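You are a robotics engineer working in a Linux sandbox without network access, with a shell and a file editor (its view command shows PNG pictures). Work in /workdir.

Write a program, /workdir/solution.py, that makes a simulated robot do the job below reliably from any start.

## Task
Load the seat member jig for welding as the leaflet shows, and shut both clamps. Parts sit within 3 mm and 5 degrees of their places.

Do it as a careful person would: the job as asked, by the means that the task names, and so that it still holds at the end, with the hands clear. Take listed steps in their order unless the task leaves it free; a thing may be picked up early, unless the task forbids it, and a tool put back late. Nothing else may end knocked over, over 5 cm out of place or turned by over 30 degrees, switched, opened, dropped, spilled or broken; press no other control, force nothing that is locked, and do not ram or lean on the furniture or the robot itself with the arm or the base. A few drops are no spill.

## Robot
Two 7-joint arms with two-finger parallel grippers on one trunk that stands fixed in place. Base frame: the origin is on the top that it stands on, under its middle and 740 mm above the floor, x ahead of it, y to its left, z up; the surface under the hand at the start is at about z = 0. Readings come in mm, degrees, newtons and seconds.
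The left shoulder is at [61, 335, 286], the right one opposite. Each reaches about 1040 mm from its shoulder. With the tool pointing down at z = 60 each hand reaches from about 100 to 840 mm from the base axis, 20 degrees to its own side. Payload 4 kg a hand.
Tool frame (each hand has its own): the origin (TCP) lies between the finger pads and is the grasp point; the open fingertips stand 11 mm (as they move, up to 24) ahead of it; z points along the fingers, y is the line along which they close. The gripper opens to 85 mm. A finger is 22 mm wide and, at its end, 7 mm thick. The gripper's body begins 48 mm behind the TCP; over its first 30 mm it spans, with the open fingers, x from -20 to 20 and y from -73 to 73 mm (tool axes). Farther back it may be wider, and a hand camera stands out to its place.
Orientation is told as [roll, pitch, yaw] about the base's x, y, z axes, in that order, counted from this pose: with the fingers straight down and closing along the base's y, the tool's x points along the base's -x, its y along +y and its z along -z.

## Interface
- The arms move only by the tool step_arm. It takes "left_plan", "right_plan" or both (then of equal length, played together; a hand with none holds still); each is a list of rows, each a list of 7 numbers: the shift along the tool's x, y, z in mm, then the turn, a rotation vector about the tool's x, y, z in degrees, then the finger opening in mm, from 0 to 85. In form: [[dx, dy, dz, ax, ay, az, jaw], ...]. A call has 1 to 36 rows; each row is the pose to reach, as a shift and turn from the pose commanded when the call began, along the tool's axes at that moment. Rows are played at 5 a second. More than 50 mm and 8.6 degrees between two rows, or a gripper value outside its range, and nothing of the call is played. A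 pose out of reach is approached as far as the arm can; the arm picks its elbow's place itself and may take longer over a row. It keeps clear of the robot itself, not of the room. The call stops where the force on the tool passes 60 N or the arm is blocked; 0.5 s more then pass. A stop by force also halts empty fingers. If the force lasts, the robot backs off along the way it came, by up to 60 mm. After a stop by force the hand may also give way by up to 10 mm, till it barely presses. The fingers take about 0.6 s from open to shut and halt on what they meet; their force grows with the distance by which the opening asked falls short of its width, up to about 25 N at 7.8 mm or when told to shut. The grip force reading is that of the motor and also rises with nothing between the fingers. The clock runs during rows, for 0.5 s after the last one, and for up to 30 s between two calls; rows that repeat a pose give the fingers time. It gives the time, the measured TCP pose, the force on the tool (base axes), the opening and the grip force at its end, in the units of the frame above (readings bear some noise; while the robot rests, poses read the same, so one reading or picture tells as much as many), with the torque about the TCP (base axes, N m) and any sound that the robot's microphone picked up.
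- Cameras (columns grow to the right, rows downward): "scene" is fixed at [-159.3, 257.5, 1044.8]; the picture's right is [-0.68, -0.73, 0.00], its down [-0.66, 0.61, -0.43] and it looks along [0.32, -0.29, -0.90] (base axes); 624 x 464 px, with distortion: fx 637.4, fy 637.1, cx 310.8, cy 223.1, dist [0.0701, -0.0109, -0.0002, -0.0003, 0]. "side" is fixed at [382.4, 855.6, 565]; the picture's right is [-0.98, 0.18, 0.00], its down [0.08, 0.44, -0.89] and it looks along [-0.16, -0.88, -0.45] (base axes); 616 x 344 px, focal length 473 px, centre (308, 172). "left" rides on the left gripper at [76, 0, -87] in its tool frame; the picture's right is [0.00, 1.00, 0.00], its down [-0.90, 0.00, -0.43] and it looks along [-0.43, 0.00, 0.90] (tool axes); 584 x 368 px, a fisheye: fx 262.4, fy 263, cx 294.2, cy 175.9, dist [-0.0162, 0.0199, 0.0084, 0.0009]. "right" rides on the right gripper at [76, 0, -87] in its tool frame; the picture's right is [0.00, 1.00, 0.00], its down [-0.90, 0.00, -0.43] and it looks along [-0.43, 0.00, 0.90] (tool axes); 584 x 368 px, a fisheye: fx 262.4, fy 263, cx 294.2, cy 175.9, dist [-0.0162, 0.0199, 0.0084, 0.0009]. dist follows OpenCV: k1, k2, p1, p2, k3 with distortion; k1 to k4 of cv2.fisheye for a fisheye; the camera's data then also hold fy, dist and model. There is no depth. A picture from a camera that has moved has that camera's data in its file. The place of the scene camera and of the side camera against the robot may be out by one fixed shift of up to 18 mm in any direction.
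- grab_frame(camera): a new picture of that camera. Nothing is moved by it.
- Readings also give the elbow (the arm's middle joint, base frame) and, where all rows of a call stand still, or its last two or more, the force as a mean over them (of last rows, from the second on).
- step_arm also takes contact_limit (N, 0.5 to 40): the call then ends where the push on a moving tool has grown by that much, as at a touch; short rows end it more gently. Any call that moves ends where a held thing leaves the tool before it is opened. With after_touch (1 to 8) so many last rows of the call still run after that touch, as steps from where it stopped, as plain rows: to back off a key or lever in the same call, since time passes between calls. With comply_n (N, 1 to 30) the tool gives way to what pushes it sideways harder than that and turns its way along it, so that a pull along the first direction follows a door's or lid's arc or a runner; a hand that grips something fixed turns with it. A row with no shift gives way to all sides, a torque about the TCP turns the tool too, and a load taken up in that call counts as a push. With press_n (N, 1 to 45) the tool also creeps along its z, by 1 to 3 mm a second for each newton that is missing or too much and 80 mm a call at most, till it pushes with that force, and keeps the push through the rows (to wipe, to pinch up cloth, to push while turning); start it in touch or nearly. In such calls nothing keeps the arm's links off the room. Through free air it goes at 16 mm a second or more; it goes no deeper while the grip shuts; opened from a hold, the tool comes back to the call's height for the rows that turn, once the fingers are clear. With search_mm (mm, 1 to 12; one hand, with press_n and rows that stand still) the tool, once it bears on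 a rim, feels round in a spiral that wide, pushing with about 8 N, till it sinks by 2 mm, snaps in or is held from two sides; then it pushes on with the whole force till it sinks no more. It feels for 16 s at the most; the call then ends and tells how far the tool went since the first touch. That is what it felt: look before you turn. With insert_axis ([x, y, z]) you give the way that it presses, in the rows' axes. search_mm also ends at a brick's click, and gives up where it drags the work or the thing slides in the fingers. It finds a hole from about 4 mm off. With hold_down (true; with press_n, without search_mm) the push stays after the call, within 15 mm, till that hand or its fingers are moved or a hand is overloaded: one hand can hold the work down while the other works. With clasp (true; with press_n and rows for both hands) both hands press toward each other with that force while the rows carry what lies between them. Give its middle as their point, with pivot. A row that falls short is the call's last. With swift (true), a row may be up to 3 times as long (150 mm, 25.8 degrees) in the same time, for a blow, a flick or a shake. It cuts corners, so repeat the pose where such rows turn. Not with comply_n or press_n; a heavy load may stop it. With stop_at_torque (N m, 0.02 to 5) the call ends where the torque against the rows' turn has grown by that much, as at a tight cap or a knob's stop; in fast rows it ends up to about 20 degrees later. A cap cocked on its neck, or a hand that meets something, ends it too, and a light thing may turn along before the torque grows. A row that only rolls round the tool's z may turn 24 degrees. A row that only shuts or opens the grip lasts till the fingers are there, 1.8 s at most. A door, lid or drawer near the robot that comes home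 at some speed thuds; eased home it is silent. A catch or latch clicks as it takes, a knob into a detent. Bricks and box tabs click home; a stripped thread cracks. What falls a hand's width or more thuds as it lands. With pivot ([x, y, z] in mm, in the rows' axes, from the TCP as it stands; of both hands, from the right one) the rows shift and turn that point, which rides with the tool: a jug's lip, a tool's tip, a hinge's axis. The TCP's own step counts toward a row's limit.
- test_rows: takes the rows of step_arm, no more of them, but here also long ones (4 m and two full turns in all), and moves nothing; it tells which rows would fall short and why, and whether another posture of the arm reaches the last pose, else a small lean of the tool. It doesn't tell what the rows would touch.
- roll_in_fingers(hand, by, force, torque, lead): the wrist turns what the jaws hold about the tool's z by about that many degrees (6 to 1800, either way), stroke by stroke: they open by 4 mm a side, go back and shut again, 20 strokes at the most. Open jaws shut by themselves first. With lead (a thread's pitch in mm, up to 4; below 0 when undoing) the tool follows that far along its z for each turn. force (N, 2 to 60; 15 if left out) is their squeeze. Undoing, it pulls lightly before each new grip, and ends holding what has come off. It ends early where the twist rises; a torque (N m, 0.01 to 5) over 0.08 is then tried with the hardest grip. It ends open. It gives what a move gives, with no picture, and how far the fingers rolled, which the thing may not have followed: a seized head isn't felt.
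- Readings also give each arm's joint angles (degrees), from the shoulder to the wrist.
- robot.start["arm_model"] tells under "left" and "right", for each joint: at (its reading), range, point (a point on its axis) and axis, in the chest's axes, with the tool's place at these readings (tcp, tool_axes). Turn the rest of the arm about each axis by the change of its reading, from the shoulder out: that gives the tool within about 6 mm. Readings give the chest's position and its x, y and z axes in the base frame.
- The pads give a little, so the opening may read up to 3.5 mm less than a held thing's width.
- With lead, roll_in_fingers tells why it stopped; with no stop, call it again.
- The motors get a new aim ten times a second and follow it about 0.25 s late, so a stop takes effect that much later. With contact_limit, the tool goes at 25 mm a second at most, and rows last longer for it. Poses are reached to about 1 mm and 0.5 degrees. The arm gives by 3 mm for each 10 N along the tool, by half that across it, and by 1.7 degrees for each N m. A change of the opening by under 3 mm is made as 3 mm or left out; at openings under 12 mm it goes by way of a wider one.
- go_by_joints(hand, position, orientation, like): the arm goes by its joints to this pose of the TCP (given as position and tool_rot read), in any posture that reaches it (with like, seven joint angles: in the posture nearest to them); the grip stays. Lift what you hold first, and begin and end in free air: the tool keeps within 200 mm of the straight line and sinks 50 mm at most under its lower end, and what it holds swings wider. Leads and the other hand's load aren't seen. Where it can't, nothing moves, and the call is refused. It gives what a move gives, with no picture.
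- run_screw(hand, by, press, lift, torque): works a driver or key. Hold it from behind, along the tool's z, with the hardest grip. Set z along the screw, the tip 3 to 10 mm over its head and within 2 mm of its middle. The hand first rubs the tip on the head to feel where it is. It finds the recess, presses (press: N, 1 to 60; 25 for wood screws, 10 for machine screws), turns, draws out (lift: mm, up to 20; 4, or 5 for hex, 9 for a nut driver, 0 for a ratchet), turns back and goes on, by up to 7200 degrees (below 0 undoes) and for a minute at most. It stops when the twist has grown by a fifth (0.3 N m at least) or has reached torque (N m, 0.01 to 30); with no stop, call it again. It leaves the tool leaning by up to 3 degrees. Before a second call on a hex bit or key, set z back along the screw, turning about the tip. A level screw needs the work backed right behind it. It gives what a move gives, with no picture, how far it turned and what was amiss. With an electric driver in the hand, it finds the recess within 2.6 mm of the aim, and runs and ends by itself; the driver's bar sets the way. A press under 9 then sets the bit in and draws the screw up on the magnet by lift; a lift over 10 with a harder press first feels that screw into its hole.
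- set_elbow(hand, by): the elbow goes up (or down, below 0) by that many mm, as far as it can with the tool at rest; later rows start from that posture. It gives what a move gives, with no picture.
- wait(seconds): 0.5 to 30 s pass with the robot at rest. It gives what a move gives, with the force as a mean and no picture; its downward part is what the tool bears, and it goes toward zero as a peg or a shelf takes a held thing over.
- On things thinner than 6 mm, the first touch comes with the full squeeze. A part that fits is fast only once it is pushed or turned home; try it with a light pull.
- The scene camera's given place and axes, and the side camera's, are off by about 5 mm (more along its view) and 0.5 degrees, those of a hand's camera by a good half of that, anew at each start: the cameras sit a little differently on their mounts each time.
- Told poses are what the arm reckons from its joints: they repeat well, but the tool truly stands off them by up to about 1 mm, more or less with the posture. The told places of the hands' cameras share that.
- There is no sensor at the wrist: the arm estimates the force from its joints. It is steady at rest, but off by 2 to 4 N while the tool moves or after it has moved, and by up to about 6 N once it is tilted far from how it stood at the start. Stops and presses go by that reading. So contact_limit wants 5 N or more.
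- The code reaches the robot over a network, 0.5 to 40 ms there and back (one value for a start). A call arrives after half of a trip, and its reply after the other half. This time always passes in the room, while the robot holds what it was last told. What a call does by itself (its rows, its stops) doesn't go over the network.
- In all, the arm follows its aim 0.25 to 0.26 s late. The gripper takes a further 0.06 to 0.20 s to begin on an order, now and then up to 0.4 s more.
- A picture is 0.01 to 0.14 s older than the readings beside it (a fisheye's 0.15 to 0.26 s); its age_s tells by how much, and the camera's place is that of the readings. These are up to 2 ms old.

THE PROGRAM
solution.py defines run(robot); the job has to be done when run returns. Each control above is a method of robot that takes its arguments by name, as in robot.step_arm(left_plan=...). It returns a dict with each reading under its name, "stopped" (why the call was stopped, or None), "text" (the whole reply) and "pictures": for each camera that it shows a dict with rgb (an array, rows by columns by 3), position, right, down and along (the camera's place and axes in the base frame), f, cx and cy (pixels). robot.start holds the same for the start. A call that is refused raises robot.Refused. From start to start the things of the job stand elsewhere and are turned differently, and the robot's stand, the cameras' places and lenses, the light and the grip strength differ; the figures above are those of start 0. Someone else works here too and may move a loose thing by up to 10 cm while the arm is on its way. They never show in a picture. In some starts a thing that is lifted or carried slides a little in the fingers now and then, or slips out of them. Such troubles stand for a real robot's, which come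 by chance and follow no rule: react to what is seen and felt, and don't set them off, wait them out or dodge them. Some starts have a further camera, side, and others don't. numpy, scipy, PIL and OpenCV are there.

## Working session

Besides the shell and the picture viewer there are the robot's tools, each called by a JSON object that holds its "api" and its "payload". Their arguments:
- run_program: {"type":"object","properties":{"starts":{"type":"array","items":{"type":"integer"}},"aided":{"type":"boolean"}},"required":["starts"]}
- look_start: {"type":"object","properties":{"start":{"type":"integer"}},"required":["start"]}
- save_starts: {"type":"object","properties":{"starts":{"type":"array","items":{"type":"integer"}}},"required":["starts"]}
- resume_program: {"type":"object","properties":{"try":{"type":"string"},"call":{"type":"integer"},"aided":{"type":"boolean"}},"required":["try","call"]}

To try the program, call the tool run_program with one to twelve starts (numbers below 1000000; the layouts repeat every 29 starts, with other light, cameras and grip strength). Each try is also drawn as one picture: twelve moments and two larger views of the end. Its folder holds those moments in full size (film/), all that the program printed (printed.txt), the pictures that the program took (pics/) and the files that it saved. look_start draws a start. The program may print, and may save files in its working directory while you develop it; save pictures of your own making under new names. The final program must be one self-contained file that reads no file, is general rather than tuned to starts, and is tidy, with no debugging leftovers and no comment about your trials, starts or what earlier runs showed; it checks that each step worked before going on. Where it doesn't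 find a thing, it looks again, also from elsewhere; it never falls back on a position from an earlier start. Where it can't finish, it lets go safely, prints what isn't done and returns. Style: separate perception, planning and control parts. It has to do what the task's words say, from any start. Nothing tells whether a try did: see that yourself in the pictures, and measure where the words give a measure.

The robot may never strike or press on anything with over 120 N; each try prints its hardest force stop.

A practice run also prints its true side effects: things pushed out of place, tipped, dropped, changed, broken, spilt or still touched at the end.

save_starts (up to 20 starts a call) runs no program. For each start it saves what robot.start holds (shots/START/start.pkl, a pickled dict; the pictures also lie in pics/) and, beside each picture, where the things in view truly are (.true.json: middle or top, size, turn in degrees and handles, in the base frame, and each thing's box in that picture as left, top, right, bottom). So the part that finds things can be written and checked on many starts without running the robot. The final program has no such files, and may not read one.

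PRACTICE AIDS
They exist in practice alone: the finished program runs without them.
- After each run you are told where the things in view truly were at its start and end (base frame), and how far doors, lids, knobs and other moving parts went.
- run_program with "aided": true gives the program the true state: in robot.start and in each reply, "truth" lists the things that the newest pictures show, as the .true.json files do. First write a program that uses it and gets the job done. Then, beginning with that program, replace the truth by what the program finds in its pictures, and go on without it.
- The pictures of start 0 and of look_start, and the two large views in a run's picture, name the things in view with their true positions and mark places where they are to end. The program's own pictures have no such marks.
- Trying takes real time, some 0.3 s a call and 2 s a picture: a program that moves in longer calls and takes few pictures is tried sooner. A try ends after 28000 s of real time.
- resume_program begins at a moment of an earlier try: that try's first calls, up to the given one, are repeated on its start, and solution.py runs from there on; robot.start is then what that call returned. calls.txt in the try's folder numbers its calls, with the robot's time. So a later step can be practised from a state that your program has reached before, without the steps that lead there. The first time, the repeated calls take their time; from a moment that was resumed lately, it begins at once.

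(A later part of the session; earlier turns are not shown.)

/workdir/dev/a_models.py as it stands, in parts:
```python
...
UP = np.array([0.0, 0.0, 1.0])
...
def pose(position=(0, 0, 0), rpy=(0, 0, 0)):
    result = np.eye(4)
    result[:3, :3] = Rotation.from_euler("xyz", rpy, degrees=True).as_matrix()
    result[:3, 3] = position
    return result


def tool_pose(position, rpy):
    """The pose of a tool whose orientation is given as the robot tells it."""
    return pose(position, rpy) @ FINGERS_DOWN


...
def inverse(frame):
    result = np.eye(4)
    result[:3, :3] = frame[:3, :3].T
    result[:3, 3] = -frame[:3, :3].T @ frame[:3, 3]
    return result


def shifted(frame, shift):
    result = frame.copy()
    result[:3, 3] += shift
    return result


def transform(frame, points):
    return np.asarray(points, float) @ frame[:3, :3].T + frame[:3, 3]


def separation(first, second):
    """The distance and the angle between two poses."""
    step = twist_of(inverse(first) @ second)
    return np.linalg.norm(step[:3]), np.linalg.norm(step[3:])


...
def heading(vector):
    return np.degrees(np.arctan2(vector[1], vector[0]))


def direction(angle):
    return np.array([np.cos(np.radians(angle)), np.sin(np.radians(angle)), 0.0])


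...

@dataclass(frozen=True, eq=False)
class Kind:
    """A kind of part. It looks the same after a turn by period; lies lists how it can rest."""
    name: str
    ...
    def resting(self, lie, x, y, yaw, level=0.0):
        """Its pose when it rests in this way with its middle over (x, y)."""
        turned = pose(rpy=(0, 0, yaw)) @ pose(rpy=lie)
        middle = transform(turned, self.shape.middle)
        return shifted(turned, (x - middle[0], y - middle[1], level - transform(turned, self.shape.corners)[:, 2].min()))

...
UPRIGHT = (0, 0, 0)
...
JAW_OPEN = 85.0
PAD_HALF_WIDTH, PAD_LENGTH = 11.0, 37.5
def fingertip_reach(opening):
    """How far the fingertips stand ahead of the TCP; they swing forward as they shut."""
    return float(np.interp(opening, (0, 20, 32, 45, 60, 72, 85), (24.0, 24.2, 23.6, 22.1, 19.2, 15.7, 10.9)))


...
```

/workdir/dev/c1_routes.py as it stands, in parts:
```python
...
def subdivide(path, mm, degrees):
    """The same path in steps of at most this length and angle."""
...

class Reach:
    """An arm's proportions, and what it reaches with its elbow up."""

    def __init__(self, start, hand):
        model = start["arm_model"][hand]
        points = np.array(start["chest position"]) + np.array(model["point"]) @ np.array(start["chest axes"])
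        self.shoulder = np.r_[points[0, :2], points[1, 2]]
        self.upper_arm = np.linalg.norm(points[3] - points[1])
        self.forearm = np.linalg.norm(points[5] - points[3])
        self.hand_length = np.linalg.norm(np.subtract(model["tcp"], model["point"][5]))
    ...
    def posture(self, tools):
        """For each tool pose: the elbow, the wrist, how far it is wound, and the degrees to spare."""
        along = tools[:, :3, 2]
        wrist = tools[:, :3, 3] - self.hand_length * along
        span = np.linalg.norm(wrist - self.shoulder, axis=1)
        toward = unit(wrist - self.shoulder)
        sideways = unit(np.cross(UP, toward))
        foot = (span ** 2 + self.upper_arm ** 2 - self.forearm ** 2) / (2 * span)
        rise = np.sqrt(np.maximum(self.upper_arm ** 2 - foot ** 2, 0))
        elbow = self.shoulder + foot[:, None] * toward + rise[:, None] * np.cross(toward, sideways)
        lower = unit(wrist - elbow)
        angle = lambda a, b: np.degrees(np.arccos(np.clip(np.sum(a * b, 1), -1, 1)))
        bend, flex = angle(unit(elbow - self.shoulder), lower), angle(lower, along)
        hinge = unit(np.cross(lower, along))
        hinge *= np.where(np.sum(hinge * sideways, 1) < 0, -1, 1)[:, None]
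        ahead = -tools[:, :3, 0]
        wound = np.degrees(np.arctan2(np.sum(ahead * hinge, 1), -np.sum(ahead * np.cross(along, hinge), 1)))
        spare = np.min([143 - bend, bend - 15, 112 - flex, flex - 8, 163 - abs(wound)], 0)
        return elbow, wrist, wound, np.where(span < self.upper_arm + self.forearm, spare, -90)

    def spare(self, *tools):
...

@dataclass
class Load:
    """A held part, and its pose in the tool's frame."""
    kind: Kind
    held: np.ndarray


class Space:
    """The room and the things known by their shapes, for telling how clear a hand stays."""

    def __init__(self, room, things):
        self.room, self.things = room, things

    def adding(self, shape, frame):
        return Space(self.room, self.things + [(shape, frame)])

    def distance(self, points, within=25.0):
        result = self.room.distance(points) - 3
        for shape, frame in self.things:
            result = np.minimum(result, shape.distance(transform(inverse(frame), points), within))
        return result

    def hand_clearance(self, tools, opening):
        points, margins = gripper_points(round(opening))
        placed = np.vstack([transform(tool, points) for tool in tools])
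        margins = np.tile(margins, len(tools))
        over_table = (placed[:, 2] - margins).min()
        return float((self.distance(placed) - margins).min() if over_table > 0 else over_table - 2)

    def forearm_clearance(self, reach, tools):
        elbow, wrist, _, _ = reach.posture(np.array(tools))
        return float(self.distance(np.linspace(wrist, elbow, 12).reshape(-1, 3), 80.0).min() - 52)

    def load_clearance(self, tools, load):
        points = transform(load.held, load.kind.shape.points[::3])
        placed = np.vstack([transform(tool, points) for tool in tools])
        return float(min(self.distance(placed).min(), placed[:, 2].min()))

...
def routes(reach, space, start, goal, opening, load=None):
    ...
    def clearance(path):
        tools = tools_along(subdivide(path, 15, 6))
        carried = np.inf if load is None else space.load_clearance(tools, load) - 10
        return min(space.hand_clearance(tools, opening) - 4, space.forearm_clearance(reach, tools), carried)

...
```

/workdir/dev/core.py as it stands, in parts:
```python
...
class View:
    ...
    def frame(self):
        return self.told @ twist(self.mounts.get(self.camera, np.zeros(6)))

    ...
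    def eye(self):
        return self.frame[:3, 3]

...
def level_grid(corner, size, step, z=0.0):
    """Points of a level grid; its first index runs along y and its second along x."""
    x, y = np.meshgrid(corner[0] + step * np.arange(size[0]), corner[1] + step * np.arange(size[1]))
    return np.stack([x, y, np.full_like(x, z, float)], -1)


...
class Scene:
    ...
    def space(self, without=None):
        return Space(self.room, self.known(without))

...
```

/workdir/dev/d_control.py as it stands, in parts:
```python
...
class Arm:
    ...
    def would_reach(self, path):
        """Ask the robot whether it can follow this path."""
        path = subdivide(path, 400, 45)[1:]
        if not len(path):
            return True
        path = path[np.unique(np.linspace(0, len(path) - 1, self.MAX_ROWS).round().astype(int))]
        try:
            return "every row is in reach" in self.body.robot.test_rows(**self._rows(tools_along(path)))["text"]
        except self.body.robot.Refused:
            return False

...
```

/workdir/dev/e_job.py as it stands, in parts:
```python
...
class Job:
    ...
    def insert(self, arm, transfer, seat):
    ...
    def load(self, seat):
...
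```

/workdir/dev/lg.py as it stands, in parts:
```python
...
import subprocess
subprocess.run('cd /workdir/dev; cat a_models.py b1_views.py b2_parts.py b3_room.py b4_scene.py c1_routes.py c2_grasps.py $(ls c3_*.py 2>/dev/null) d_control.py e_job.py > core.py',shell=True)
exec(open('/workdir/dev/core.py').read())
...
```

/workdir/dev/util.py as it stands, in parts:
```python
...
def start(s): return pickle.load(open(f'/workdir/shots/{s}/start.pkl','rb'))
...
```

View /workdir/start0/pics/000_scene.png

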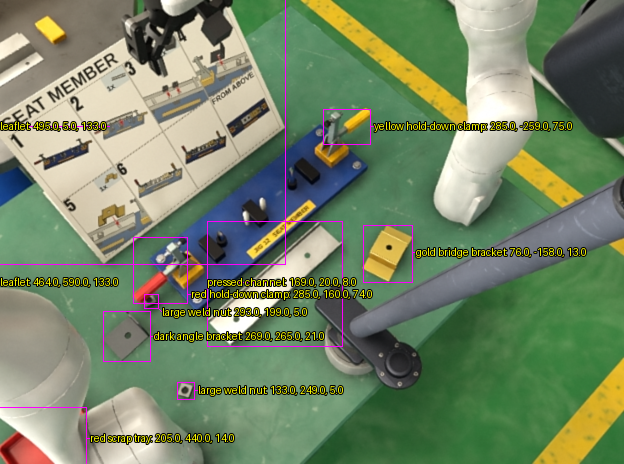

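```bash
cd /workdir; cat runs/011_start13/printed.txt | cut -c1-220; ls runs/011_start13; cat dev/util.py; cat dev/t3.py
```

```text
  t=25 survey/look_at/raise_elbow left ['hand', 'by'] [122.1 268.4 322.3] [ -0.1   0.  179.8] F [-0.9  1.  -0.7] w 85.2 
  t=30 survey/look_at/raise_elbow left ['hand', 'by'] [282.2  28.7 323.9] [  0.1   0.1 180. ] F [-0.6  1.6  0.2] w 85.2 
  t=62 survey/look_at/raise_elbow right ['hand', 'by'] [102.4  -2.1 322.5] [  0.1   0.  180. ] F [-1.1 -1.5  0.4] w 85.2 
  t=68 survey/look_at/raise_elbow right ['hand', 'by'] [ 122.  -221.3  322.8] [  0.1   0.  179.9] F [-0.1 -0.8  1.8] w 85.2 
  #15 confirm channel [ 0.4  1.1  0.   0.  -0.   0. ] 0.86
  t=104 load/take/line_to right ['contact_limit'] [151.   32.5  21.4] [ -0.1   0.  -84.2] F [-0.5 -2.7  2.8] w 80.0 
  t=106 load/take/set_jaws right [] [150.8  32.1  21.4] [ -0.1   0.  -84.3] F [-0.4 -1.7  2.3] w 58.0 
  #16 held channel change [ 0.9  0.5 -0.6 -0.3 -0.3  0.1] support 0.78
  #17 held channel change [-0.8  0.1 -0.4 -0.   0.  -0. ] support 0.77
  t=122 load/insert/line_to right ['contact_limit'] [285.2   0.3  60.2] [ -0.1   0.4 -90.2] F [ 0.4 -0.3 -1.7] w 58.0 stopped in row 20 (right hand): the force on the tool changed by as much as was asked; the commanded p
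  t=124 load/insert/set_jaws right [] [285.2   0.3  60.2] [ -0.1   0.5 -90.2] F [ 0.9 -0.5  2.4] w 65.7 
  #20 confirm weld nut [ 0.6  0.4 -0.  -0.   0.   2.4] 0.61
  t=137 load/take/line_to right ['contact_limit'] [ 83.2 198.8  26.7] [-0.1  0.2 -5.4] F [-0.4  0.1  3.4] w 41.6 
  t=138 load/take/set_jaws right [] [ 83.1 198.7  26.6] [-0.1  0.2 -5. ] F [ 0.2 -0.3  3.2] w 19.2 
  t=141 load/take/line_to right [] [ 84.1 199.3  70.5] [ 0.   0.2 -5. ] F [ 0.4 -1.9 -0.3] w 0.0 stopped in row 5 (right hand): the held thing left the tool; the commanded pose is now the measured one
lifting was stopped
  t=142 load/set_jaws right [] [ 84.  199.4  70.1] [-0.1  0.2 -5. ] F [ 1.1 -0.9 -0.1] w 8.1 
  t=146 load/search/look_at/raise_elbow right ['hand', 'by'] [ 79.6 199.2 242.7] [ 0.1 -0.2 -0.1] F [ 0.4 -0.9  0.9] w 8.1 
  #22 confirm weld nut [-0.1 -0.5 -0.  -0.  -0.   3.4] 0.7
  t=157 load/take/line_to right ['contact_limit'] [390.6 334.3  27.4] [ -0.2 -12.   30.3] F [0.6 0.1 2.9] w 40.8 
  t=158 load/take/set_jaws right [] [390.6 334.2  27.4] [ -0.2 -12.   30.3] F [ 1.  -0.1  3.1] w 0.0 
  #23 held weld nut change [ 7.  -0.1  4.7  0.1  9.7 -0.1] support 0.09
the part isn't in the fingers
  t=164 load/set_jaws right [] [381.  327.8  86.4] [  0.1 -11.9  30.3] F [0.6 0.1 1.8] w 8.1 
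  #25 confirm weld nut [ 0.8 -0.3 -0.  -0.   0.  -1.5] 0.5
  t=178 load/take/line_to right ['contact_limit'] [ 86.4 196.2  26.4] [ 0.   0.  -6.4] F [0.6 0.4 3.3] w 40.8 
  t=179 load/take/set_jaws right [] [ 86.4 196.2  26.4] [ 0.   0.  -6.4] F [0.5 0.4 3.4] w 19.2 
  #26 held weld nut change [-1.1  0.1  2.3 -0.1 -2.9  0. ] support 0.8
  #27 held weld nut change [-0.3  0.1  0.2 -0.1 -0.2  0. ] support 0.84
  t=192 load/insert/line_to right ['contact_limit'] [287.1  35.6  66.1] [-0.2  2.8 -0.1] F [4.2 0.2 2.7] w 19.2 
  t=194 load/insert/set_jaws right [] [285.7  35.3  66.1] [ 0.1  3.2 -0.1] F [ 1.9 -1.1  2.7] w 26.4 
  #30 confirm weld nut [-0.2  0.6 -0.   0.   0.  -1.3] 0.71
  t=220 load/take/line_to left ['contact_limit'] [407.5 385.4  27.9] [  0.2 -36.  121.6] F [ 0.1  0.9 -0.8] w 40.8 
  t=221 load/take/set_jaws left [] [407.6 385.4  28. ] [  0.2 -36.  121.6] F [ 0.   0.8 -0.5] w 19.2 
  #31 held weld nut change [-1.3  0.1 -1.3 -0.   4.7  0. ] support 0.64
  #32 held weld nut change [ 0.8  0.   4.5 -0.   5.4 -0. ] support 0.79
  t=248 load/insert/line_to left ['contact_limit'] [272.3  -2.5  68.3] [  0.  -46.2  -0.2] F [-5.3  0.3  4.7] w 18.9 
  t=250 load/insert/set_jaws left [] [272.2  -2.4  68.2] [  0.1 -46.2  -0.2] F [-2.1 -0.5  1.4] w 26.0 
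  #35 confirm angle bracket [ 0.4  0.3  0.  -0.  -0.   0.1] 0.72
  t=275 load/take/line_to right ['contact_limit'] [196.  210.   42.2] [  0.1   0.1 -94.4] F [-0.1 -1.4  2.8] w 23.1 
  t=276 load/take/set_jaws right [] [196.  209.9  42.2] [  0.2   0.1 -94.4] F [ 0.1 -0.6  3.2] w 3.2 
  #36 held angle bracket change [ 0.8  0.3 -1.  -0.4 -0.7 -0.2] support 0.69
  #37 held angle bracket change [ 0.2 -0.  -1.4 -0.   0.4 -0.2] support 0.75
  t=293 load/insert/line_to right ['contact_limit'] [285.1  69.9  80.7] [ -0.6   0.2 179.7] F [-2.9 -4.7 13. ] w 3.2 
  t=296 load/insert/set_jaws right [] [285.1  69.8  80.7] [ -0.6   0.2 179.7] F [ 2.5 -1.5  3.4] w 12.7 
  unreachable load/take/approach left [280. -72.  70.  -0. -24.  -0.]
  unreachable load/take/approach left [280. -72.  70.   0.  24. 180.]
  unreachable load/take/approach left [280. -72.  67.  -0. -36.  -0.]
  unreachable load/take/approach left [280. -72.  67.   0.  36. 180.]
  t=315 load/take/approach/travel left [] [158.8 362.5 303.3] [ -0.3  -5.8 129.2] F [-1.1 -0.1 -1.9] w 58.0 stopped in row 20 (left hand): the arm was blocked (arm near the robot's body); the commanded pose is now the 
the left hand was stopped on its way: stopped in row 20 (left hand): the arm was blocked (arm near the robot's body); the commanded pose is now the measured one
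  t=316 load/set_jaws left [] [160.8 362.3 303.1] [ -0.5  -5.6 129.5] F [ 3.8 -0.3 -3.5] w 84.8 
  t=321 load/search/look_at/raise_elbow left ['hand', 'by'] [162.7 361.6 243.3] [ -0.2  -0.1 165. ] F [-0.9  0.4  0. ] w 85.2 
  unreachable load/take/approach left [280. -72.  70.  -0. -24.  -0.]
  unreachable load/take/approach left [280. -72.  70.   0.  24. 180.]
  unreachable load/take/approach left [280. -72.  67.  -0. -36.  -0.]
  unreachable load/take/approach left [280. -72.  67.   0.  36. 180.]
  unreachable load/take/approach left [283. -72.  69.  -0. -12.  -0.]
  unreachable load/take/approach left [278. -72.  68.  -0. -48.  -0.]
  unreachable load/take/approach left [285. -70.  76.  -0. -12. 270.]
  unreachable load/take/approach left [279. -72.  66.   0.  48. 180.]
  unreachable load/take/approach right [285. -68.  77.  -0. -30. 270.]
the left hand was stopped on its way: the arm fell short
  t=346 load/set_jaws left [] [  56.  -148.2  117. ] [  0.  -17.8  13.6] F [-0.6  0.8  0.3] w 85.2 
  t=350 load/search/look_at/raise_elbow left ['hand', 'by'] [  52.  -148.8  242.5] [-0.1  0.3 15.3] F [-1.1  0.5 -0.4] w 85.2 
  unreachable load/take/approach left [280. -72.  70.  -0. -24.  -0.]
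  unreachable load/take/approach left [280. -72.  70.   0.  24. 180.]
  unreachable load/take/approach left [280. -72.  67.  -0. -36.  -0.]
  unreachable load/take/approach left [280. -72.  67.   0.  36. 180.]
  unreachable load/take/approach left [283. -72.  69.  -0. -12.  -0.]
  unreachable load/take/approach left [278. -72.  68.  -0. -48.  -0.]
  #42 confirm bridge bracket [ 0.  -0.9 -0.   0.   0.   0.3] 0.86
  t=371 load/take/line_to left ['contact_limit'] [  51.7 -216.1   38.3] [  -0.1  -12.1 -108.9] F [-1.9  2.6 -0.8] w 73.2 
  t=373 load/take/set_jaws left [] [  51.7 -216.2   38.4] [   0.   -12.1 -108.9] F [-1.4  3.   0.2] w 50.8 
  #43 held bridge bracket change [-2.2  0.2  1.6 -0.1  4.1  0. ] support 0.64
  #44 held bridge bracket change [-1.   0.1  0.  -0.   1.8 -0.1] support 0.73
  t=388 load/insert/line_to left ['contact_limit'] [285.6 -68.1  79.1] [ -0.1 -17.7 -90.2] F [-1.  -0.6  4.8] w 50.8 
  t=391 load/insert/set_jaws left [] [285.6 -68.1  78.6] [ -0.2 -17.7 -90.1] F [-0.6  1.7  0.8] w 58.4 
right (10, 0) 180
  t=413 shut/line_to right ['contact_limit'] [285.7 251.5  69.3] [  0.2 -10.1 -90. ] F [-0.1 -0.6  2.1] w 42.0 
  t=415 shut/set_jaws right [] [285.4 251.5  69.1] [  0.2 -10.1 -90. ] F [ 0.8 -0.9  1.5] w 16.0 
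  t=416 shut right ['contact_limit'] [285.2 252.3  76.5] [  0.1  -9.2 -90. ] F [ 2.  -0.5 -1.8] w 16.0 
90 [ 1.5 -1.9 -2.5] [('red', 89.0)]
  t=419 shut right ['contact_limit'] [285.5 251.2  96. ] [  0.   -7.  -89.9] F [ 3.4  7.9 -4.2] w 16.0 
75 [ 7.8 -3.1 -4. ] [('red', 72.8)]
  t=422 shut right ['contact_limit'] [285.4 243.8 116.8] [  0.1  -5.6 -90.1] F [ 0.8  7.  -2.2] w 16.0 
60 [ 6.9 -0.8 -2.3] [('red', 54.3)]
  t=426 shut right ['contact_limit'] [285.3 230.5 134.5] [  0.   -4.1 -90. ] F [1.6 6.4 2. ] w 16.0 
45 [ 6.3 -1.6  2.3] [('red', 35.7), ('yel', 95.0)]
  t=429 shut right ['contact_limit'] [285.3 211.4 147.8] [  0.1  -3.2 -89.9] F [0.  0.  3.4] w 16.0 
30 [-0.1 -0.   3.4] [('red', 15.5), ('yel', 95.0)]
  t=431 shut right ['contact_limit'] [286.3 199.7 149.6] [  0.   -2.6 -90. ] F [ 1.2 -0.1  1.3] w 0.0 stopped in row 5 (right hand): the held thing left the tool; the commanded pose is now the measured one heard: click
20 [ 0.2 -1.4  1.4] [('red', 0.2), ('yel', 95.0)]
  t=434 shut/set_jaws right [] [286.2 199.7 149.4] [ -0.1  -2.6 -90. ] F [1.4 0.2 1.3] w 42.4 
left (10, 0) 180
  t=457 shut/line_to left ['contact_limit'] [ 286.  -251.5   70.6] [ 0.1 -9.8 89.9] F [-0.4  0.2 -1. ] w 42.4 
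  t=459 shut/set_jaws left [] [ 285.5 -251.6   70.4] [ 0.1 -9.8 90. ] F [-1.1  0.3 -1.1] w 16.0 
  t=460 shut left ['contact_limit'] [ 285.4 -252.4   76.6] [ 0. -9. 90.] F [-0.4 -0.8 -7.2] w 16.0 
90 [ 2.1 -0.2 -5.3] [('yel', 89.9), ('red', 0.2)]
  t=463 shut left ['contact_limit'] [ 285.4 -251.6   98.3] [-0.1 -7.5 90.2] F [ 1.1 -5.  -3.8] w 16.0 
75 [ 5.   1.3 -3.6] [('yel', 72.3), ('red', 0.2)]
  t=466 shut left ['contact_limit'] [ 285.2 -244.2  118. ] [-0.2 -5.9 90. ] F [-1.  -5.6 -1.8] w 16.0 
60 [ 5.5 -1.1 -1.9] [('yel', 54.7), ('red', 0.2)]
  t=470 shut left ['contact_limit'] [ 285.3 -231.2  135.3] [ 0.1 -4.2 90.1] F [-0.7 -5.1  0.4] w 16.0 
45 [ 4.9 -0.8  0.2] [('yel', 37.0), ('red', 0.2)]
  t=473 shut left ['contact_limit'] [ 285.5 -213.5  148. ] [ 0.1 -3.  90.1] F [-0.2 -2.7  2. ] w 16.0 
30 [ 2.5 -0.2  2.2] [('yel', 18.7), ('red', 0.2)]
  t=476 shut left ['contact_limit'] [ 285.4 -197.5  153.6] [ 0.  -2.3 90.2] F [-1.4  5.4  5. ] w 16.0 
20 [-5.7 -1.4  4.7] [('yel', 4.7), ('red', 0.2)]
  t=478 shut left ['contact_limit'] [ 285.4 -192.2  154.6] [ 0.  -1.4 90.2] F [-0.4 -0.7  3.9] w 16.0  heard: click
14 [0.6 0.1 4.1] [('yel', 0.2), ('red', 0.2)]
  t=481 shut left ['contact_limit'] [ 285.5 -191.4  154.9] [-0.1 -0.5 90.1] F [  2.1 -11.   -0.8] w 16.0 
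10 [11.   2.1 -0.7] [('yel', -0.0), ('red', 0.2)]
  t=484 shut/set_jaws left [] [ 285.5 -191.4  154.8] [-0.1 -0.4 90.1] F [ 0.7 -0.1 -0.5] w 42.4 
  t=494 look_at/raise_elbow left ['hand', 'by'] [285.6   2.7 214.4] [ 0.4  0.  15. ] F [-1.1  1.4  0.5] w 42.4 
cpu 43
calls.txt
film
film.png
log.pkl
pics
printed.txt
solution.py
import pickle,cv2,numpy as np,json,glob
def project(p,X):
    X=np.asarray(X,float); d=X-np.asarray(p['position'])
    x=d@np.asarray(p['right']);y=d@np.asarray(p['down']);z=d@np.asarray(p['along'])
    m=p.get('model');k=p.get('dist');fy=p.get('fy',p['f'])
    if m=='fisheye':
        r=np.hypot(x,y)+1e-9;t=np.arctan2(r,z);t2=t*t
        s=t*(1+t2*(k[0]+t2*(k[1]+t2*(k[2]+t2*k[3]))))/r;a=x*s;b=y*s
    else:
        z=np.maximum(z,1e-3);a=x/z;b=y/z
        if m=='radial':
            r2=a*a+b*b;s=1+r2*(k[0]+r2*(k[1]+r2*k[4]))
            a,b=a*s+2*k[2]*a*b+k[3]*(r2+2*a*a),b*s+k[2]*(r2+2*b*b)+2*k[3]*a*b
    return np.stack([p['f']*a+p['cx'],fy*b+p['cy']],-1)
def warp(p,o,u,v,w,h,res):
    a,b=np.meshgrid((np.arange(int(w/res))+.5)*res-w/2,(np.arange(int(h/res))+.5)*res-h/2)
    X=np.array(o,float)+a[...,None]*np.array(u,float)+b[...,None]*np.array(v,float)
    uv=project(p,X).astype(np.float32)
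    return cv2.remap(np.ascontiguousarray(p['rgb'][:,:,::-1]),uv[...,0],uv[...,1],cv2.INTER_CUBIC)
def truth(s):
    th={}
    for f in sorted(glob.glob(f'/workdir/shots/{s}/pics/*.true.json')):
        for t in json.load(open(f))['things']: th[(t['name'],tuple(t['centre']))]=t
    return list(th.values())
def start(s): return pickle.load(open(f'/workdir/shots/{s}/start.pkl','rb'))
def tile(ims,n):
    H=max(i.shape[0] for i in ims);W=max(i.shape[1] for i in ims)
    ims=[np.pad(i,((0,H-i.shape[0]),(0,W-i.shape[1]),(0,0))) for i in ims]
    while len(ims)%n: ims.append(ims[0]*0)
    return np.vstack([np.hstack(ims[i:i+n]) for i in range(0,len(ims),n)])
def grid(im,w,h,res,x0=0,y0=0,step=10,flip=True):
    im=im.copy();ov=im.copy()
    for x in np.arange(np.ceil((x0-w/2)/step)*step,x0+w/2,step):
        c=int(round((x-x0+w/2)/res-.5));cv2.line(ov,(c,0),(c,im.shape[0]),(255,255,255),1)
        if x%(2*step)==0: cv2.putText(im,str(int(x)),(c-12,12),0,.4,(0,255,255),1);cv2.putText(ov,str(int(x)),(c-12,12),0,.4,(0,255,255),1)
    for y in np.arange(np.ceil((y0-h/2)/step)*step,y0+h/2,step):
        r=int(round((h/2-(y-y0))/res-.5));cv2.line(ov,(0,r),(im.shape[1],r),(255,255,255),1)
        if y%(2*step)==0: cv2.putText(im,str(int(y)),(0,r+4),0,.4,(0,255,255),1);cv2.putText(ov,str(int(y)),(0,r+4),0,.4,(0,255,255),1)
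    return cv2.addWeighted(im,.8,ov,.2,0)
def gam(im,g=.65): return (255*(im/255.)**g).astype(np.uint8)
import sys;sys.path.insert(0,'dev')
exec(open('dev/t2.py').read().split("if __name__")[0]+open('dev/b2_parts.py').read())
KN={'pressed channel':CHANNEL,'large weld nut':NUT,'dark angle bracket':ANGLE,'gold bridge bracket':BRIDGE}
def trueparts(s,kind):
    log=pickle.load(open(f'data/survey_{s}.pkl','rb'));th={}
    for l in log:
        T=l['truth'] or []
        for t in (T['things'] if isinstance(T,dict) else T):
            if KN.get(t['name']) is kind: th[tuple(t['centre'])]=t
    return list(th.values())
if __name__=='__main__':
  for s in map(int,sys.argv[1:]):
    V,j=load(s);known=[(JIG,j)]+[(LEVER,lever_pose(j,k,95)) for k in(-1,1)]
    for kind in (CHANNEL,NUT,ANGLE,BRIDGE):
        t=time.time();S=find_parts(V,kind,[UPRIGHT],transform(j,(-40,-80,0)),500,known,2 if kind is NUT else 1);out=[]
        T=trueparts(s,kind)
        for g in S:
            tt=min(T,key=lambda t:np.linalg.norm(g.middle-t['centre']));d=g.middle-tt['centre']
            out.append(f"{g.score:.2f}"+(f"({d[0]:.1f},{d[1]:.1f},{(heading(g.frame[:3,0])-tt['yaw']+kind.period/2)%kind.period-kind.period/2:.1f})" if np.linalg.norm(d)<15 else 'x'+str(np.round(transform(inverse(j),g.middle)[:2]))))
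        print(s,kind.name,round(time.time()-t,1),*out)
```

```bash
cd /workdir; for r in 009_start1 010_start1 011_start2; do echo == $r; grep -n -B3 -A2 "left the tool" runs/$r/printed.txt | cut -c1-230; done; python - <<'E'
import pickle
s=pickle.load(open('shots/3/start.pkl','rb'));print([k for k in s]);print(s['text'][:1500] if 'text' in s else '')
L=pickle.load(open('runs/011_start13/log.pkl','rb'))
for n in (16,17,26,27,31,32):
    print(n,L[n]['tag'],L[n]['tool'][:3,3].round(1),[t for t in L[n]['truth'] if t['name'] in('large weld nut','pressed channel')])
E
head -30 runs/011_start13/calls.txt | cut -c1-200
```

```text
== 009_start1
== 010_start1
31-  t=214 load/take/line_to left ['contact_limit'] [697.1 468.2  26.5] [  0.2   0.2 136. ] F [-1.1  1.3 -0.3] w 68.4 
32-  t=216 load/take/set_jaws left [] [697.  468.2  26.4] [  0.2   0.2 136. ] F [-0.8  0.6 -0.8] w 48.1 
33-  #33 held bridge bracket change [ 1.2  0.2 -0.8  0.1 -0.5 -0.1] support 0.75
34:  t=225 load/insert/go/travel left [] [518.9 435.7  96.8] [  0.    0.8 135. ] F [-0.6 -0.6 -0.3] w 0.0 stopped in row 8 (left hand): the held thing left the tool; the commanded pose is now the measured one
35-Traceback (most recent call last):
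36-  File "solution.py", line 1598, in run
--
50-    ~~~~~~~~~~^^^^^^^^^^^^^^^^^^^^^^^^^^^^^^^^^^^^^^^
51-  File "solution.py", line 1337, in travel
52-    raise Setback(f"the {self.hand} hand was stopped on its way: {stopped}")
53:<run_path>.Setback: the left hand was stopped on its way: stopped in row 8 (left hand): the held thing left the tool; the commanded pose is now the measured one
54-cpu 25
== 011_start2
10-  t=126 load/take/line_to left ['contact_limit'] [393.6 162.1  25.5] [ 0.   0.1 57.1] F [-0.2 -0.9  1.8] w 41.0 
11-  t=127 load/take/set_jaws left [] [393.6 162.1  25.7] [ 0.   0.1 57.1] F [-0.3 -0.7  2.2] w 18.7 
12-  #18 held weld nut change [-0.8  0.1  1.5 -0.1  0.  -0. ] support 0.75
13:  t=134 load/insert/go/travel left [] [403.6 297.8  92.6] [ -0.1   0.  103.6] F [-0.3 -1.7  1.2] w 0.0 stopped in row 10 (left hand): the held thing left the tool; the commanded pose is now the measured one
14:the left hand was stopped on its way: stopped in row 10 (left hand): the held thing left the tool; the commanded pose is now the measured one
15-  t=136 load/set_jaws left [] [403.8 298.1  92.6] [ -0.1   0.  103.8] F [-0.3 -1.6  1.4] w 84.6 
16-  #20 confirm weld nut [ 0.6  0.7  0.  -0.  -0.   2.9] 0.53
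['stopped', 'text', 't', 'left_position', 'left_tool_rot', 'left_ft_force', 'left_wrist_torque', 'left_gripper_width', 'left_grasp_force', 'left_joint angles', 'left_elbow', 'right_position', 'right_tool_rot', 'right_ft_force', 'right_wrist_torque', 'right_gripper_width', 'right_grasp_force', 'right_joint angles', 'right_elbow', 'chest position', 'chest axes', 'pictures', 'arm_model']
t: 0.0
left_position: [374.4, 555.2, 350.1]
left_tool_rot: [0.0, 0.0, 0.0]
left_ft_force: [0.0, 0.0, 0.0]
left_wrist_torque: [0.0, 0.0, 0.0]
left_gripper_width: 85.1
left_grasp_force: 0.1
left_joint angles: [-15.9, 10.3, 24.6, 87.8, -4.3, 82.9, -139.3]
left_elbow: [134.1, 357.1, 699.0]
right_position: [376.1, 7.2, 348.0]
right_tool_rot: [-0.1, 0.1, 0.0]
right_ft_force: [0.0, 0.0, 0.0]
right_wrist_torque: [0.0, 0.0, 0.0]
right_gripper_width: 85.1
right_grasp_force: 0.1
right_joint angles: [47.9, 20.8, 1.9, 73.1, -0.7, 86.3, 134.0]
right_elbow: [164.1, -222.9, 679.0]
chest position: [-0.0, -0.0, 285.9]
chest axes: [[1.0, -0.0002, 0.0], [0.0002, 1.0, 0.0], [0.0, 0.0, 1.0]]
16 load/take/check_load [151.6  31.7  82.1] [{'name': 'pressed channel', 'centre': [151.0, 32.0, 69.0], 'size': [260.0, 58.0, 16.0], 'yaw': -84.0, 'tilt': 0, 'foot_top_z': [61.0, 77.0]}, {'name': 'large weld nut', 'centre': [82.0, 199.0, 5.0], 'size': [19.0, 19.0, 10.0], 'yaw': -6.0, 'tilt': 0, 'foot_top_z': [0.0, 10.0]}, {'name': 'large weld nut', 'centre': [392.0, 335.0, 5.0], 'size': [19.0, 19.0, 10.0], 'yaw': -60.0, 'tilt': 0, 'foot_top_z': [0.0, 10.0]}]
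17 load/insert/check_load [2.845e+02 1.000e-01 1.139e+02] [{'name': 'pressed channel', 'centre': [284.0, 0.0, 101.0], 'size': [260.0, 58.0, 16.0], 'yaw': -90.0, 'tilt': 0, 'foot_top_z': [92.0, 109.0]}, {'name': 'large weld nut', 'centre': [82.0, 199.0, 5.0], 'size': [19.0, 19.0, 10.0], 'yaw': -6.0, 'tilt': 0, 'foot_top_z': [0.0, 10.0]}, {'name': 'large weld nut', 'centre': [392.0, 335.0, 5.0], 'size': [19.0, 19.0, 10.0], 'yaw': -60.0, 'tilt': 0, 'foot_top_z': [0.0, 10.0]}]
26 load/take/check_load [ 86.8 196.   86.5] [{'name': 'pressed channel', 'centre': [285.0, 0.0, 44.0], 'size': [260.0, 58.0, 16.0], 'yaw': -90.0, 'tilt': 0, 'foot_top_z': [36.0, 52.0]}, {'name': 'large weld nut', 'centre': [85.0, 197.0, 65.0], 'size': [19.0, 19.0, 10.0], 'yaw': -7.0, 'tilt': 0, 'foot_top_z': [60.0, 70.0]}, {'name': 'large weld nut', 'centre': [404.0, 393.0, 5.0], 'size': [19.0, 19.0, 10.0], 'yaw': -59.0, 'tilt': 0, 'foot_top_z': [0.0, 10.0]}]
27 load/insert/check_load [285.5  35.5  98.4] [{'name': 'pressed channel', 'centre': [285.0, 0.0, 44.0], 'size': [260.0, 58.0, 16.0], 'yaw': -90.0, 'tilt': 0, 'foot_top_z': [36.0, 52.0]}, {'name': 'large weld nut', 'centre': [283.0, 36.0, 77.0], 'size': [19.0, 19.0, 10.0], 'yaw': 0.0, 'tilt': 3, 'foot_top_z': [72.0, 82.0]}, {'name': 'large weld nut', 'centre': [404.0, 393.0, 5.0], 'size': [19.0, 19.0, 10.0], 'yaw': -59.0, 'tilt': 0, 'foot_top_z': [0.0, 10.0]}]
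31 load/take/check_load [407.7 385.6  88. ] [{'name': 'pressed channel', 'centre': [285.0, 0.0, 44.0], 'size': [260.0, 58.0, 16.0], 'yaw': -90.0, 'tilt': 0, 'foot_top_z': [36.0, 52.0]}, {'name': 'large weld nut', 'centre': [285.0, 36.0, 43.0], 'size': [19.0, 19.0, 10.0], 'yaw': 0.0, 'tilt': 0, 'foot_top_z': [39.0, 48.0]}, {'name': 'large weld nut', 'centre': [403.0, 393.0, 65.0], 'size': [19.0, 19.0, 10.0], 'yaw': -59.0, 'tilt': 2, 'foot_top_z': [60.0, 70.0]}]
32 load/insert/check_load [276.8  -2.5  96. ] [{'name': 'pressed channel', 'centre': [285.0, 0.0, 44.0], 'size': [260.0, 58.0, 16.0], 'yaw': -90.0, 'tilt': 0, 'foot_top_z': [36.0, 52.0]}, {'name': 'large weld nut', 'centre': [285.0, 36.0, 43.0], 'size': [19.0, 19.0, 10.0], 'yaw': 0.0, 'tilt': 0, 'foot_top_z': [39.0, 48.0]}, {'name': 'large weld nut', 'centre': [287.0, -2.0, 70.0], 'size': [19.0, 19.0, 10.0], 'yaw': 180.0, 'tilt': 6, 'foot_top_z': [64.0, 76.0]}]
1 1.6 s step_arm
2 2.8 s step_arm
3 4.4 s test_rows
4 9.7 s step_arm
5 13.2 s step_arm
6 13.3 s test_rows
7 18.7 s step_arm
8 20.2 s step_arm
9 21.2 s wait
10 21.3 s grab_frame
11 21.4 s test_rows
12 23.9 s step_arm
13 24.9 s set_elbow
14 25.9 s wait
15 26.0 s grab_frame
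16 26.1 s test_rows
17 28.8 s step_arm
18 29.6 s set_elbow
19 30.6 s wait
20 30.7 s grab_frame
21 31.8 s test_rows
22 34.8 s step_arm
23 35.8 s wait
24 35.9 s grab_frame
25 35.9 s test_rows
26 40.3 s step_arm
27 41.3 s wait
28 41.3 s grab_frame
29 41.4 s test_rows
30 45.8 s step_arm
```

```bash
cd /workdir/dev; python - <<'E'
import re
def sub(f,a,b,n=1):
    s=open(f).read();assert a in s,(f,a);open(f,'w').write(s.replace(a,b) if n==0 else s.replace(a,b,n))
# self clearance
sub('c1_routes.py','''        spare = np.min([143 - bend, bend - 15, 112 - flex, flex - 8, 163 - abs(wound)], 0)
        return elbow, wrist, wound, np.where(span < self.upper_arm + self.forearm, spare, -90)
''','''        spare = np.min([143 - bend, bend - 15, 112 - flex, flex - 8, 163 - abs(wound),
                        self._own_clearance(tools, elbow) / 2], 0)
        return elbow, wrist, wound, np.where(span < self.upper_arm + self.forearm, spare, -90)

    def _own_clearance(self, tools, elbow):
        """How clear the hand stays of its own upper arm and of the column under its shoulder."""
        balls = np.einsum("nij,kj->kni", tools[:, :3], np.insert(HAND_BALLS[:, :3], 3, 1, 1)) - self.shoulder
        gaps = []
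        for link in (elbow - self.shoulder, -self.shoulder[2] * UP):
            share = np.clip(np.sum(balls * link, -1) / np.sum(link * link, -1), 0, 1)
            gaps.append(np.linalg.norm(balls - share[..., None] * link, axis=2) - HAND_BALLS[:, 3:])
        return np.min(gaps, (0, 1)) - LINK_RADIUS
''')
sub('c1_routes.py','''class Reach:
''','''LINK_RADIUS = 52.0
HAND_BALLS = np.array([(0, -42, -50, 32), (0, 42, -50, 32), (82, 0, -100, 28), (50, 0, -160, 55), (0, 0, -250, 48)])


class Reach:
''')
sub('c1_routes.py','80.0).min() - 52)','80.0).min() - LINK_RADIUS)')
sub('c1_routes.py','''    kind: Kind
    held: np.ndarray
''','''    kind: Kind
    grip: Grip
    held: np.ndarray

    @property
    def margin(self):
        """The room that it needs on its way, in case it tips in the fingers."""
        return 9 + 0.1 * self.kind.shape.radius
''')
sub('c1_routes.py','space.load_clearance(tools, load) - 10','space.load_clearance(tools, load) - load.margin')
sub('d_control.py','''        path = subdivide(path, 400, 45)[1:]
        if not len(path):
            return True
''','''        path = next(fine for fine in (subdivide(path, 40 * k, 12 * k)[1:] for k in (1, 1.5, 2, 3, 4, 8))
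                    if len(fine) <= self.MAX_ROWS or len(path) > self.MAX_ROWS)
        if not len(path):
            return True
''')
E
cat > c2_grasps.py <<'E'


MAX_TILT = 58.0
HOVER = 55.0
TIGHTEST = -0.9
SQUARE, ASKEW = (0,), tuple(range(-36, 46, 9))


def holds(kind, frame, goal):
    """Ways to hold a part on its way from one pose to another, as (cost, load)."""
    ups = np.array([frame[2, :3], goal[2, :3]])
    for grip in kind.grips:
        axis, low, high = np.eye(3)[grip.axis], np.array(grip.low, float), np.array(grip.high, float)
        if abs(ups @ axis).max() > 0.35:
            continue
        centre, size = (low + high) / 2, (high - low) * (1 - axis)
        face = np.array(list(itertools.product(*(np.arange(0.5 - side / 2, side / 2) if side else [0.0]
                                                 for side in size))))
        tip, shifts = fingertip_reach(grip.width), np.arange(-18.0, 18.1, 1.5)
        for turn, lift in itertools.product(range(0, 360, 6), (2.0, 4.5, 8.0, 15.0)):
            z = Rotation.from_rotvec(turn * axis, degrees=True).apply(-UP)
            x = np.cross(axis, z)
            tilts = np.degrees(np.arccos(np.clip(-ups @ z, -1, 1)))
            if tilts.max() > MAX_TILT:
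                continue
            depths = np.min([(abs(up) @ size / 2 - lift + up @ x * shifts - abs(up @ x) * PAD_HALF_WIDTH) / -(up @ z)
                             for up in ups], 0)
            covered = (abs(face @ x - shifts[:, None]) < PAD_HALF_WIDTH) & (face @ z < depths[:, None])
            area = covered.sum(1) + 1e-3
            off_centre = np.linalg.norm(np.cross(covered @ face / area[:, None], ups[1]), axis=1)
            costs = 250 / area + off_centre / 2
            best = costs.argmin()
            if area[best] < 35:
                continue
            for sense in (1, -1):
                tool = np.eye(4)
                tool[:3] = np.column_stack([sense * x, sense * axis, z,
                                            centre + shifts[best] * x + (depths[best] - tip) * z])
                yield costs[best] + grip.penalty + tilts.mean() / 9 + lift / 8, Load(kind, grip, inverse(tool))


def between(first, second, count=6):
    """Tool poses on a straight line, all turned like the first."""
    return [shifted(first, share * (second - first)[:3, 3]) for share in np.linspace(0, 1, count)]


@dataclass
class Transfer:
    """How a part gets from where it lies to a goal, which it enters from entry mm above."""
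    load: Load
    gap: float
    hover: np.ndarray
    pick: np.ndarray
    goal: np.ndarray
    entry: float

    @property
    def lifted(self):
        return shifted(self.hover, 5 * UP)

    @property
    def place(self):
        return self.goal @ inverse(self.load.held)

    @property
    def above(self):
        return shifted(self.place, (self.entry + self.load.margin + 2) * UP)

    def resembles(self, other):
        return sum(sum(separation(a, b)) for a, b in ((self.pick, other.pick), (self.place, other.place))) < 25


def release_opening(grip):
    return max(grip.width + 7, 13.0)


def placing_clearance(space, load, goal, entry):
    """How clear the hand stays as it lowers a part to its goal, lets go and rises again."""
    place = goal @ inverse(load.held)
    tools = between(place, shifted(place, (entry + load.margin) * UP), 4)
    return min(space.hand_clearance(tools, load.grip.width),
               space.adding(load.kind.shape, goal).hand_clearance(tools, release_opening(load.grip)))


def strain(spare):
    """The cost of a posture that has so many degrees to spare."""
    return np.where(spare > 1, np.maximum(0, 14 - spare) / 3, np.inf)


def placings(reach, space, load, goals, entry):
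    """The goals that a held part can be put at, as (cost, how far the wrist is wound there, goal)."""
    for goal in goals:
        place = goal @ inverse(load.held)
        _, _, wound, spare = reach.posture(np.array([place, shifted(place, (entry + load.margin + 2) * UP)]))
        if spare.min() > 1 and space.forearm_clearance(reach, [place]) > 0:
            clearance = placing_clearance(space, load, goal, entry)
            if clearance >= 0:
                yield strain(spare.min()) + max(0, 1.5 - clearance), wound[0], goal


def picking_ways(space, load, frame, pick, width):
    """Clear ways to come down on a part and lift it, as (cost, gap between the fingers, hover pose)."""
    with_part = space.adding(load.kind.shape, frame)
    gaps = [min(width + slack, JAW_OPEN) for slack in (22, 12)]
    if max(with_part.hand_clearance([pick], gap) for gap in gaps) < TIGHTEST:
        return
    for way in [UP] if -pick[2, 2] > 0.999 else [-pick[:3, 2], UP]:
        hover = shifted(pick, HOVER * way)
        lifting = between(pick, shifted(hover, 5 * UP))
        if space.load_clearance(lifting[1:], load) > 1:
            shut = space.hand_clearance(lifting, width)
            for extra, gap in zip((0, 2), gaps):
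                clearance = min(shut, with_part.hand_clearance(between(pick, hover), gap))
                if clearance >= TIGHTEST:
                    yield extra + max(0, 4 - clearance) + 6 * max(0, -clearance), gap, hover


def transfers(reach, space, part, goals, entry, wound_now, skews=SQUARE):
    """An arm's ways to take a part to one of the goals, as (cost, transfer), best first.

    skews lists by how much the fingers may stand askew to the part's faces.
    """
    middle, order, queue, places = pose(part.middle), itertools.count(), [], {}
    turned = np.array([middle @ pose(rpy=(0, 0, skew)) @ inverse(middle) @ part.frame for skew in skews])
    for cost, load in holds(part.kind, part.frame, goals[0]):
        picks = turned @ inverse(load.held)
        _, _, wounds, spares = reach.posture(picks)
        for skew, pick, wound, extra in zip(skews, picks, wounds, strain(spares)):
            extra += min(abs(skew), 15) / 5 + abs(wound - wound_now) / 300
            heapq.heappush(queue, (cost + extra, next(order), (load, skew, pick, wound)))
    while queue and np.isfinite(queue[0][0]):
        cost, _, option = heapq.heappop(queue)
        if isinstance(option, Transfer):
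            yield cost, option
            continue
        load, skew, pick, wound = option
        ways = picking_ways(space, load, part.frame, pick, load.grip.width * abs(direction(skew)).sum())
        way = min((way for way in ways if reach.spare(way[2]) > 1), key=lambda way: way[0], default=None)
        if way is None or space.forearm_clearance(reach, [pick]) < 0:
            continue
        if load not in places:
            places[load] = list(placings(reach, space, load, goals, entry))
        for extra, place_wound, goal in places[load]:
            total = cost + way[0] + extra + abs(place_wound - wound) / 150
            heapq.heappush(queue, (total, next(order), Transfer(load, way[1], way[2], pick, goal, entry)))


def free_spots(space, reaches, jig, kind, near):
    """Places before the jig with room to set a part down and take it anew, the handiest first."""
    spots = transform(jig, level_grid((-360, -280), (37, 10), 20.0, 4.0).reshape(-1, 3))
    room = np.min([space.distance(spots + z * UP, 200.0) for z in (0, 60)], 0) - kind.shape.radius
    tools = lambda reach: np.array([tool_pose(spot + 25 * UP, (0, 0, heading(reach.shoulder - spot))) for spot in spots])
    spare = np.max([reach.posture(tools(reach))[3] for reach in reaches], 0)
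    costs = np.linalg.norm(spots - near, axis=1) / 50 + np.maximum(60 - room, 0) / 6 + np.maximum(20 - spare, 0) / 3
    chosen = []
    for k in np.argsort(costs):
        roomy = room[k] > -0.4 * kind.shape.radius and spots[k, 0] > 60
        if roomy and all(np.linalg.norm(spots[k] - other) > 70 for other in chosen):
            chosen.append(spots[k])
    return chosen


def parking_goals(kind, lie, spot):
    return [kind.resting(lie, *spot[:2], yaw) for yaw in range(0, 360, 30)]


def better_lies(kind, frame):
    """The ways of resting that bring a part nearer to upright, or keep it so; the best first."""
    lean = lambda lie: -pose(rpy=lie)[2, 2]
    return [lie for lie in sorted(kind.lies, key=lean) if lie == UPRIGHT or lean(lie) < -frame[2, 2] - 0.3]
E
sed -i 's/^@dataclass\nclass Load/X/' c1_routes.py; python - <<'E'
s=open('/workdir/dev/c1_routes.py').read()
s=s.replace('@dataclass\nclass Load:\n    """A held part, and its pose in the tool\'s frame."""','@dataclass(frozen=True, eq=False)\nclass Load:\n    """A held part: its kind, the faces by which it is held, and its pose in the tool\'s frame."""')
open('/workdir/dev/c1_routes.py','w').write(s)
E
grep -n -A3 "class Load" c1_routes.py
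```

```text
109:class Load:
110-    """A held part: its kind, the faces by which it is held, and its pose in the tool's frame."""
111-    kind: Kind
112-    grip: Grip
```

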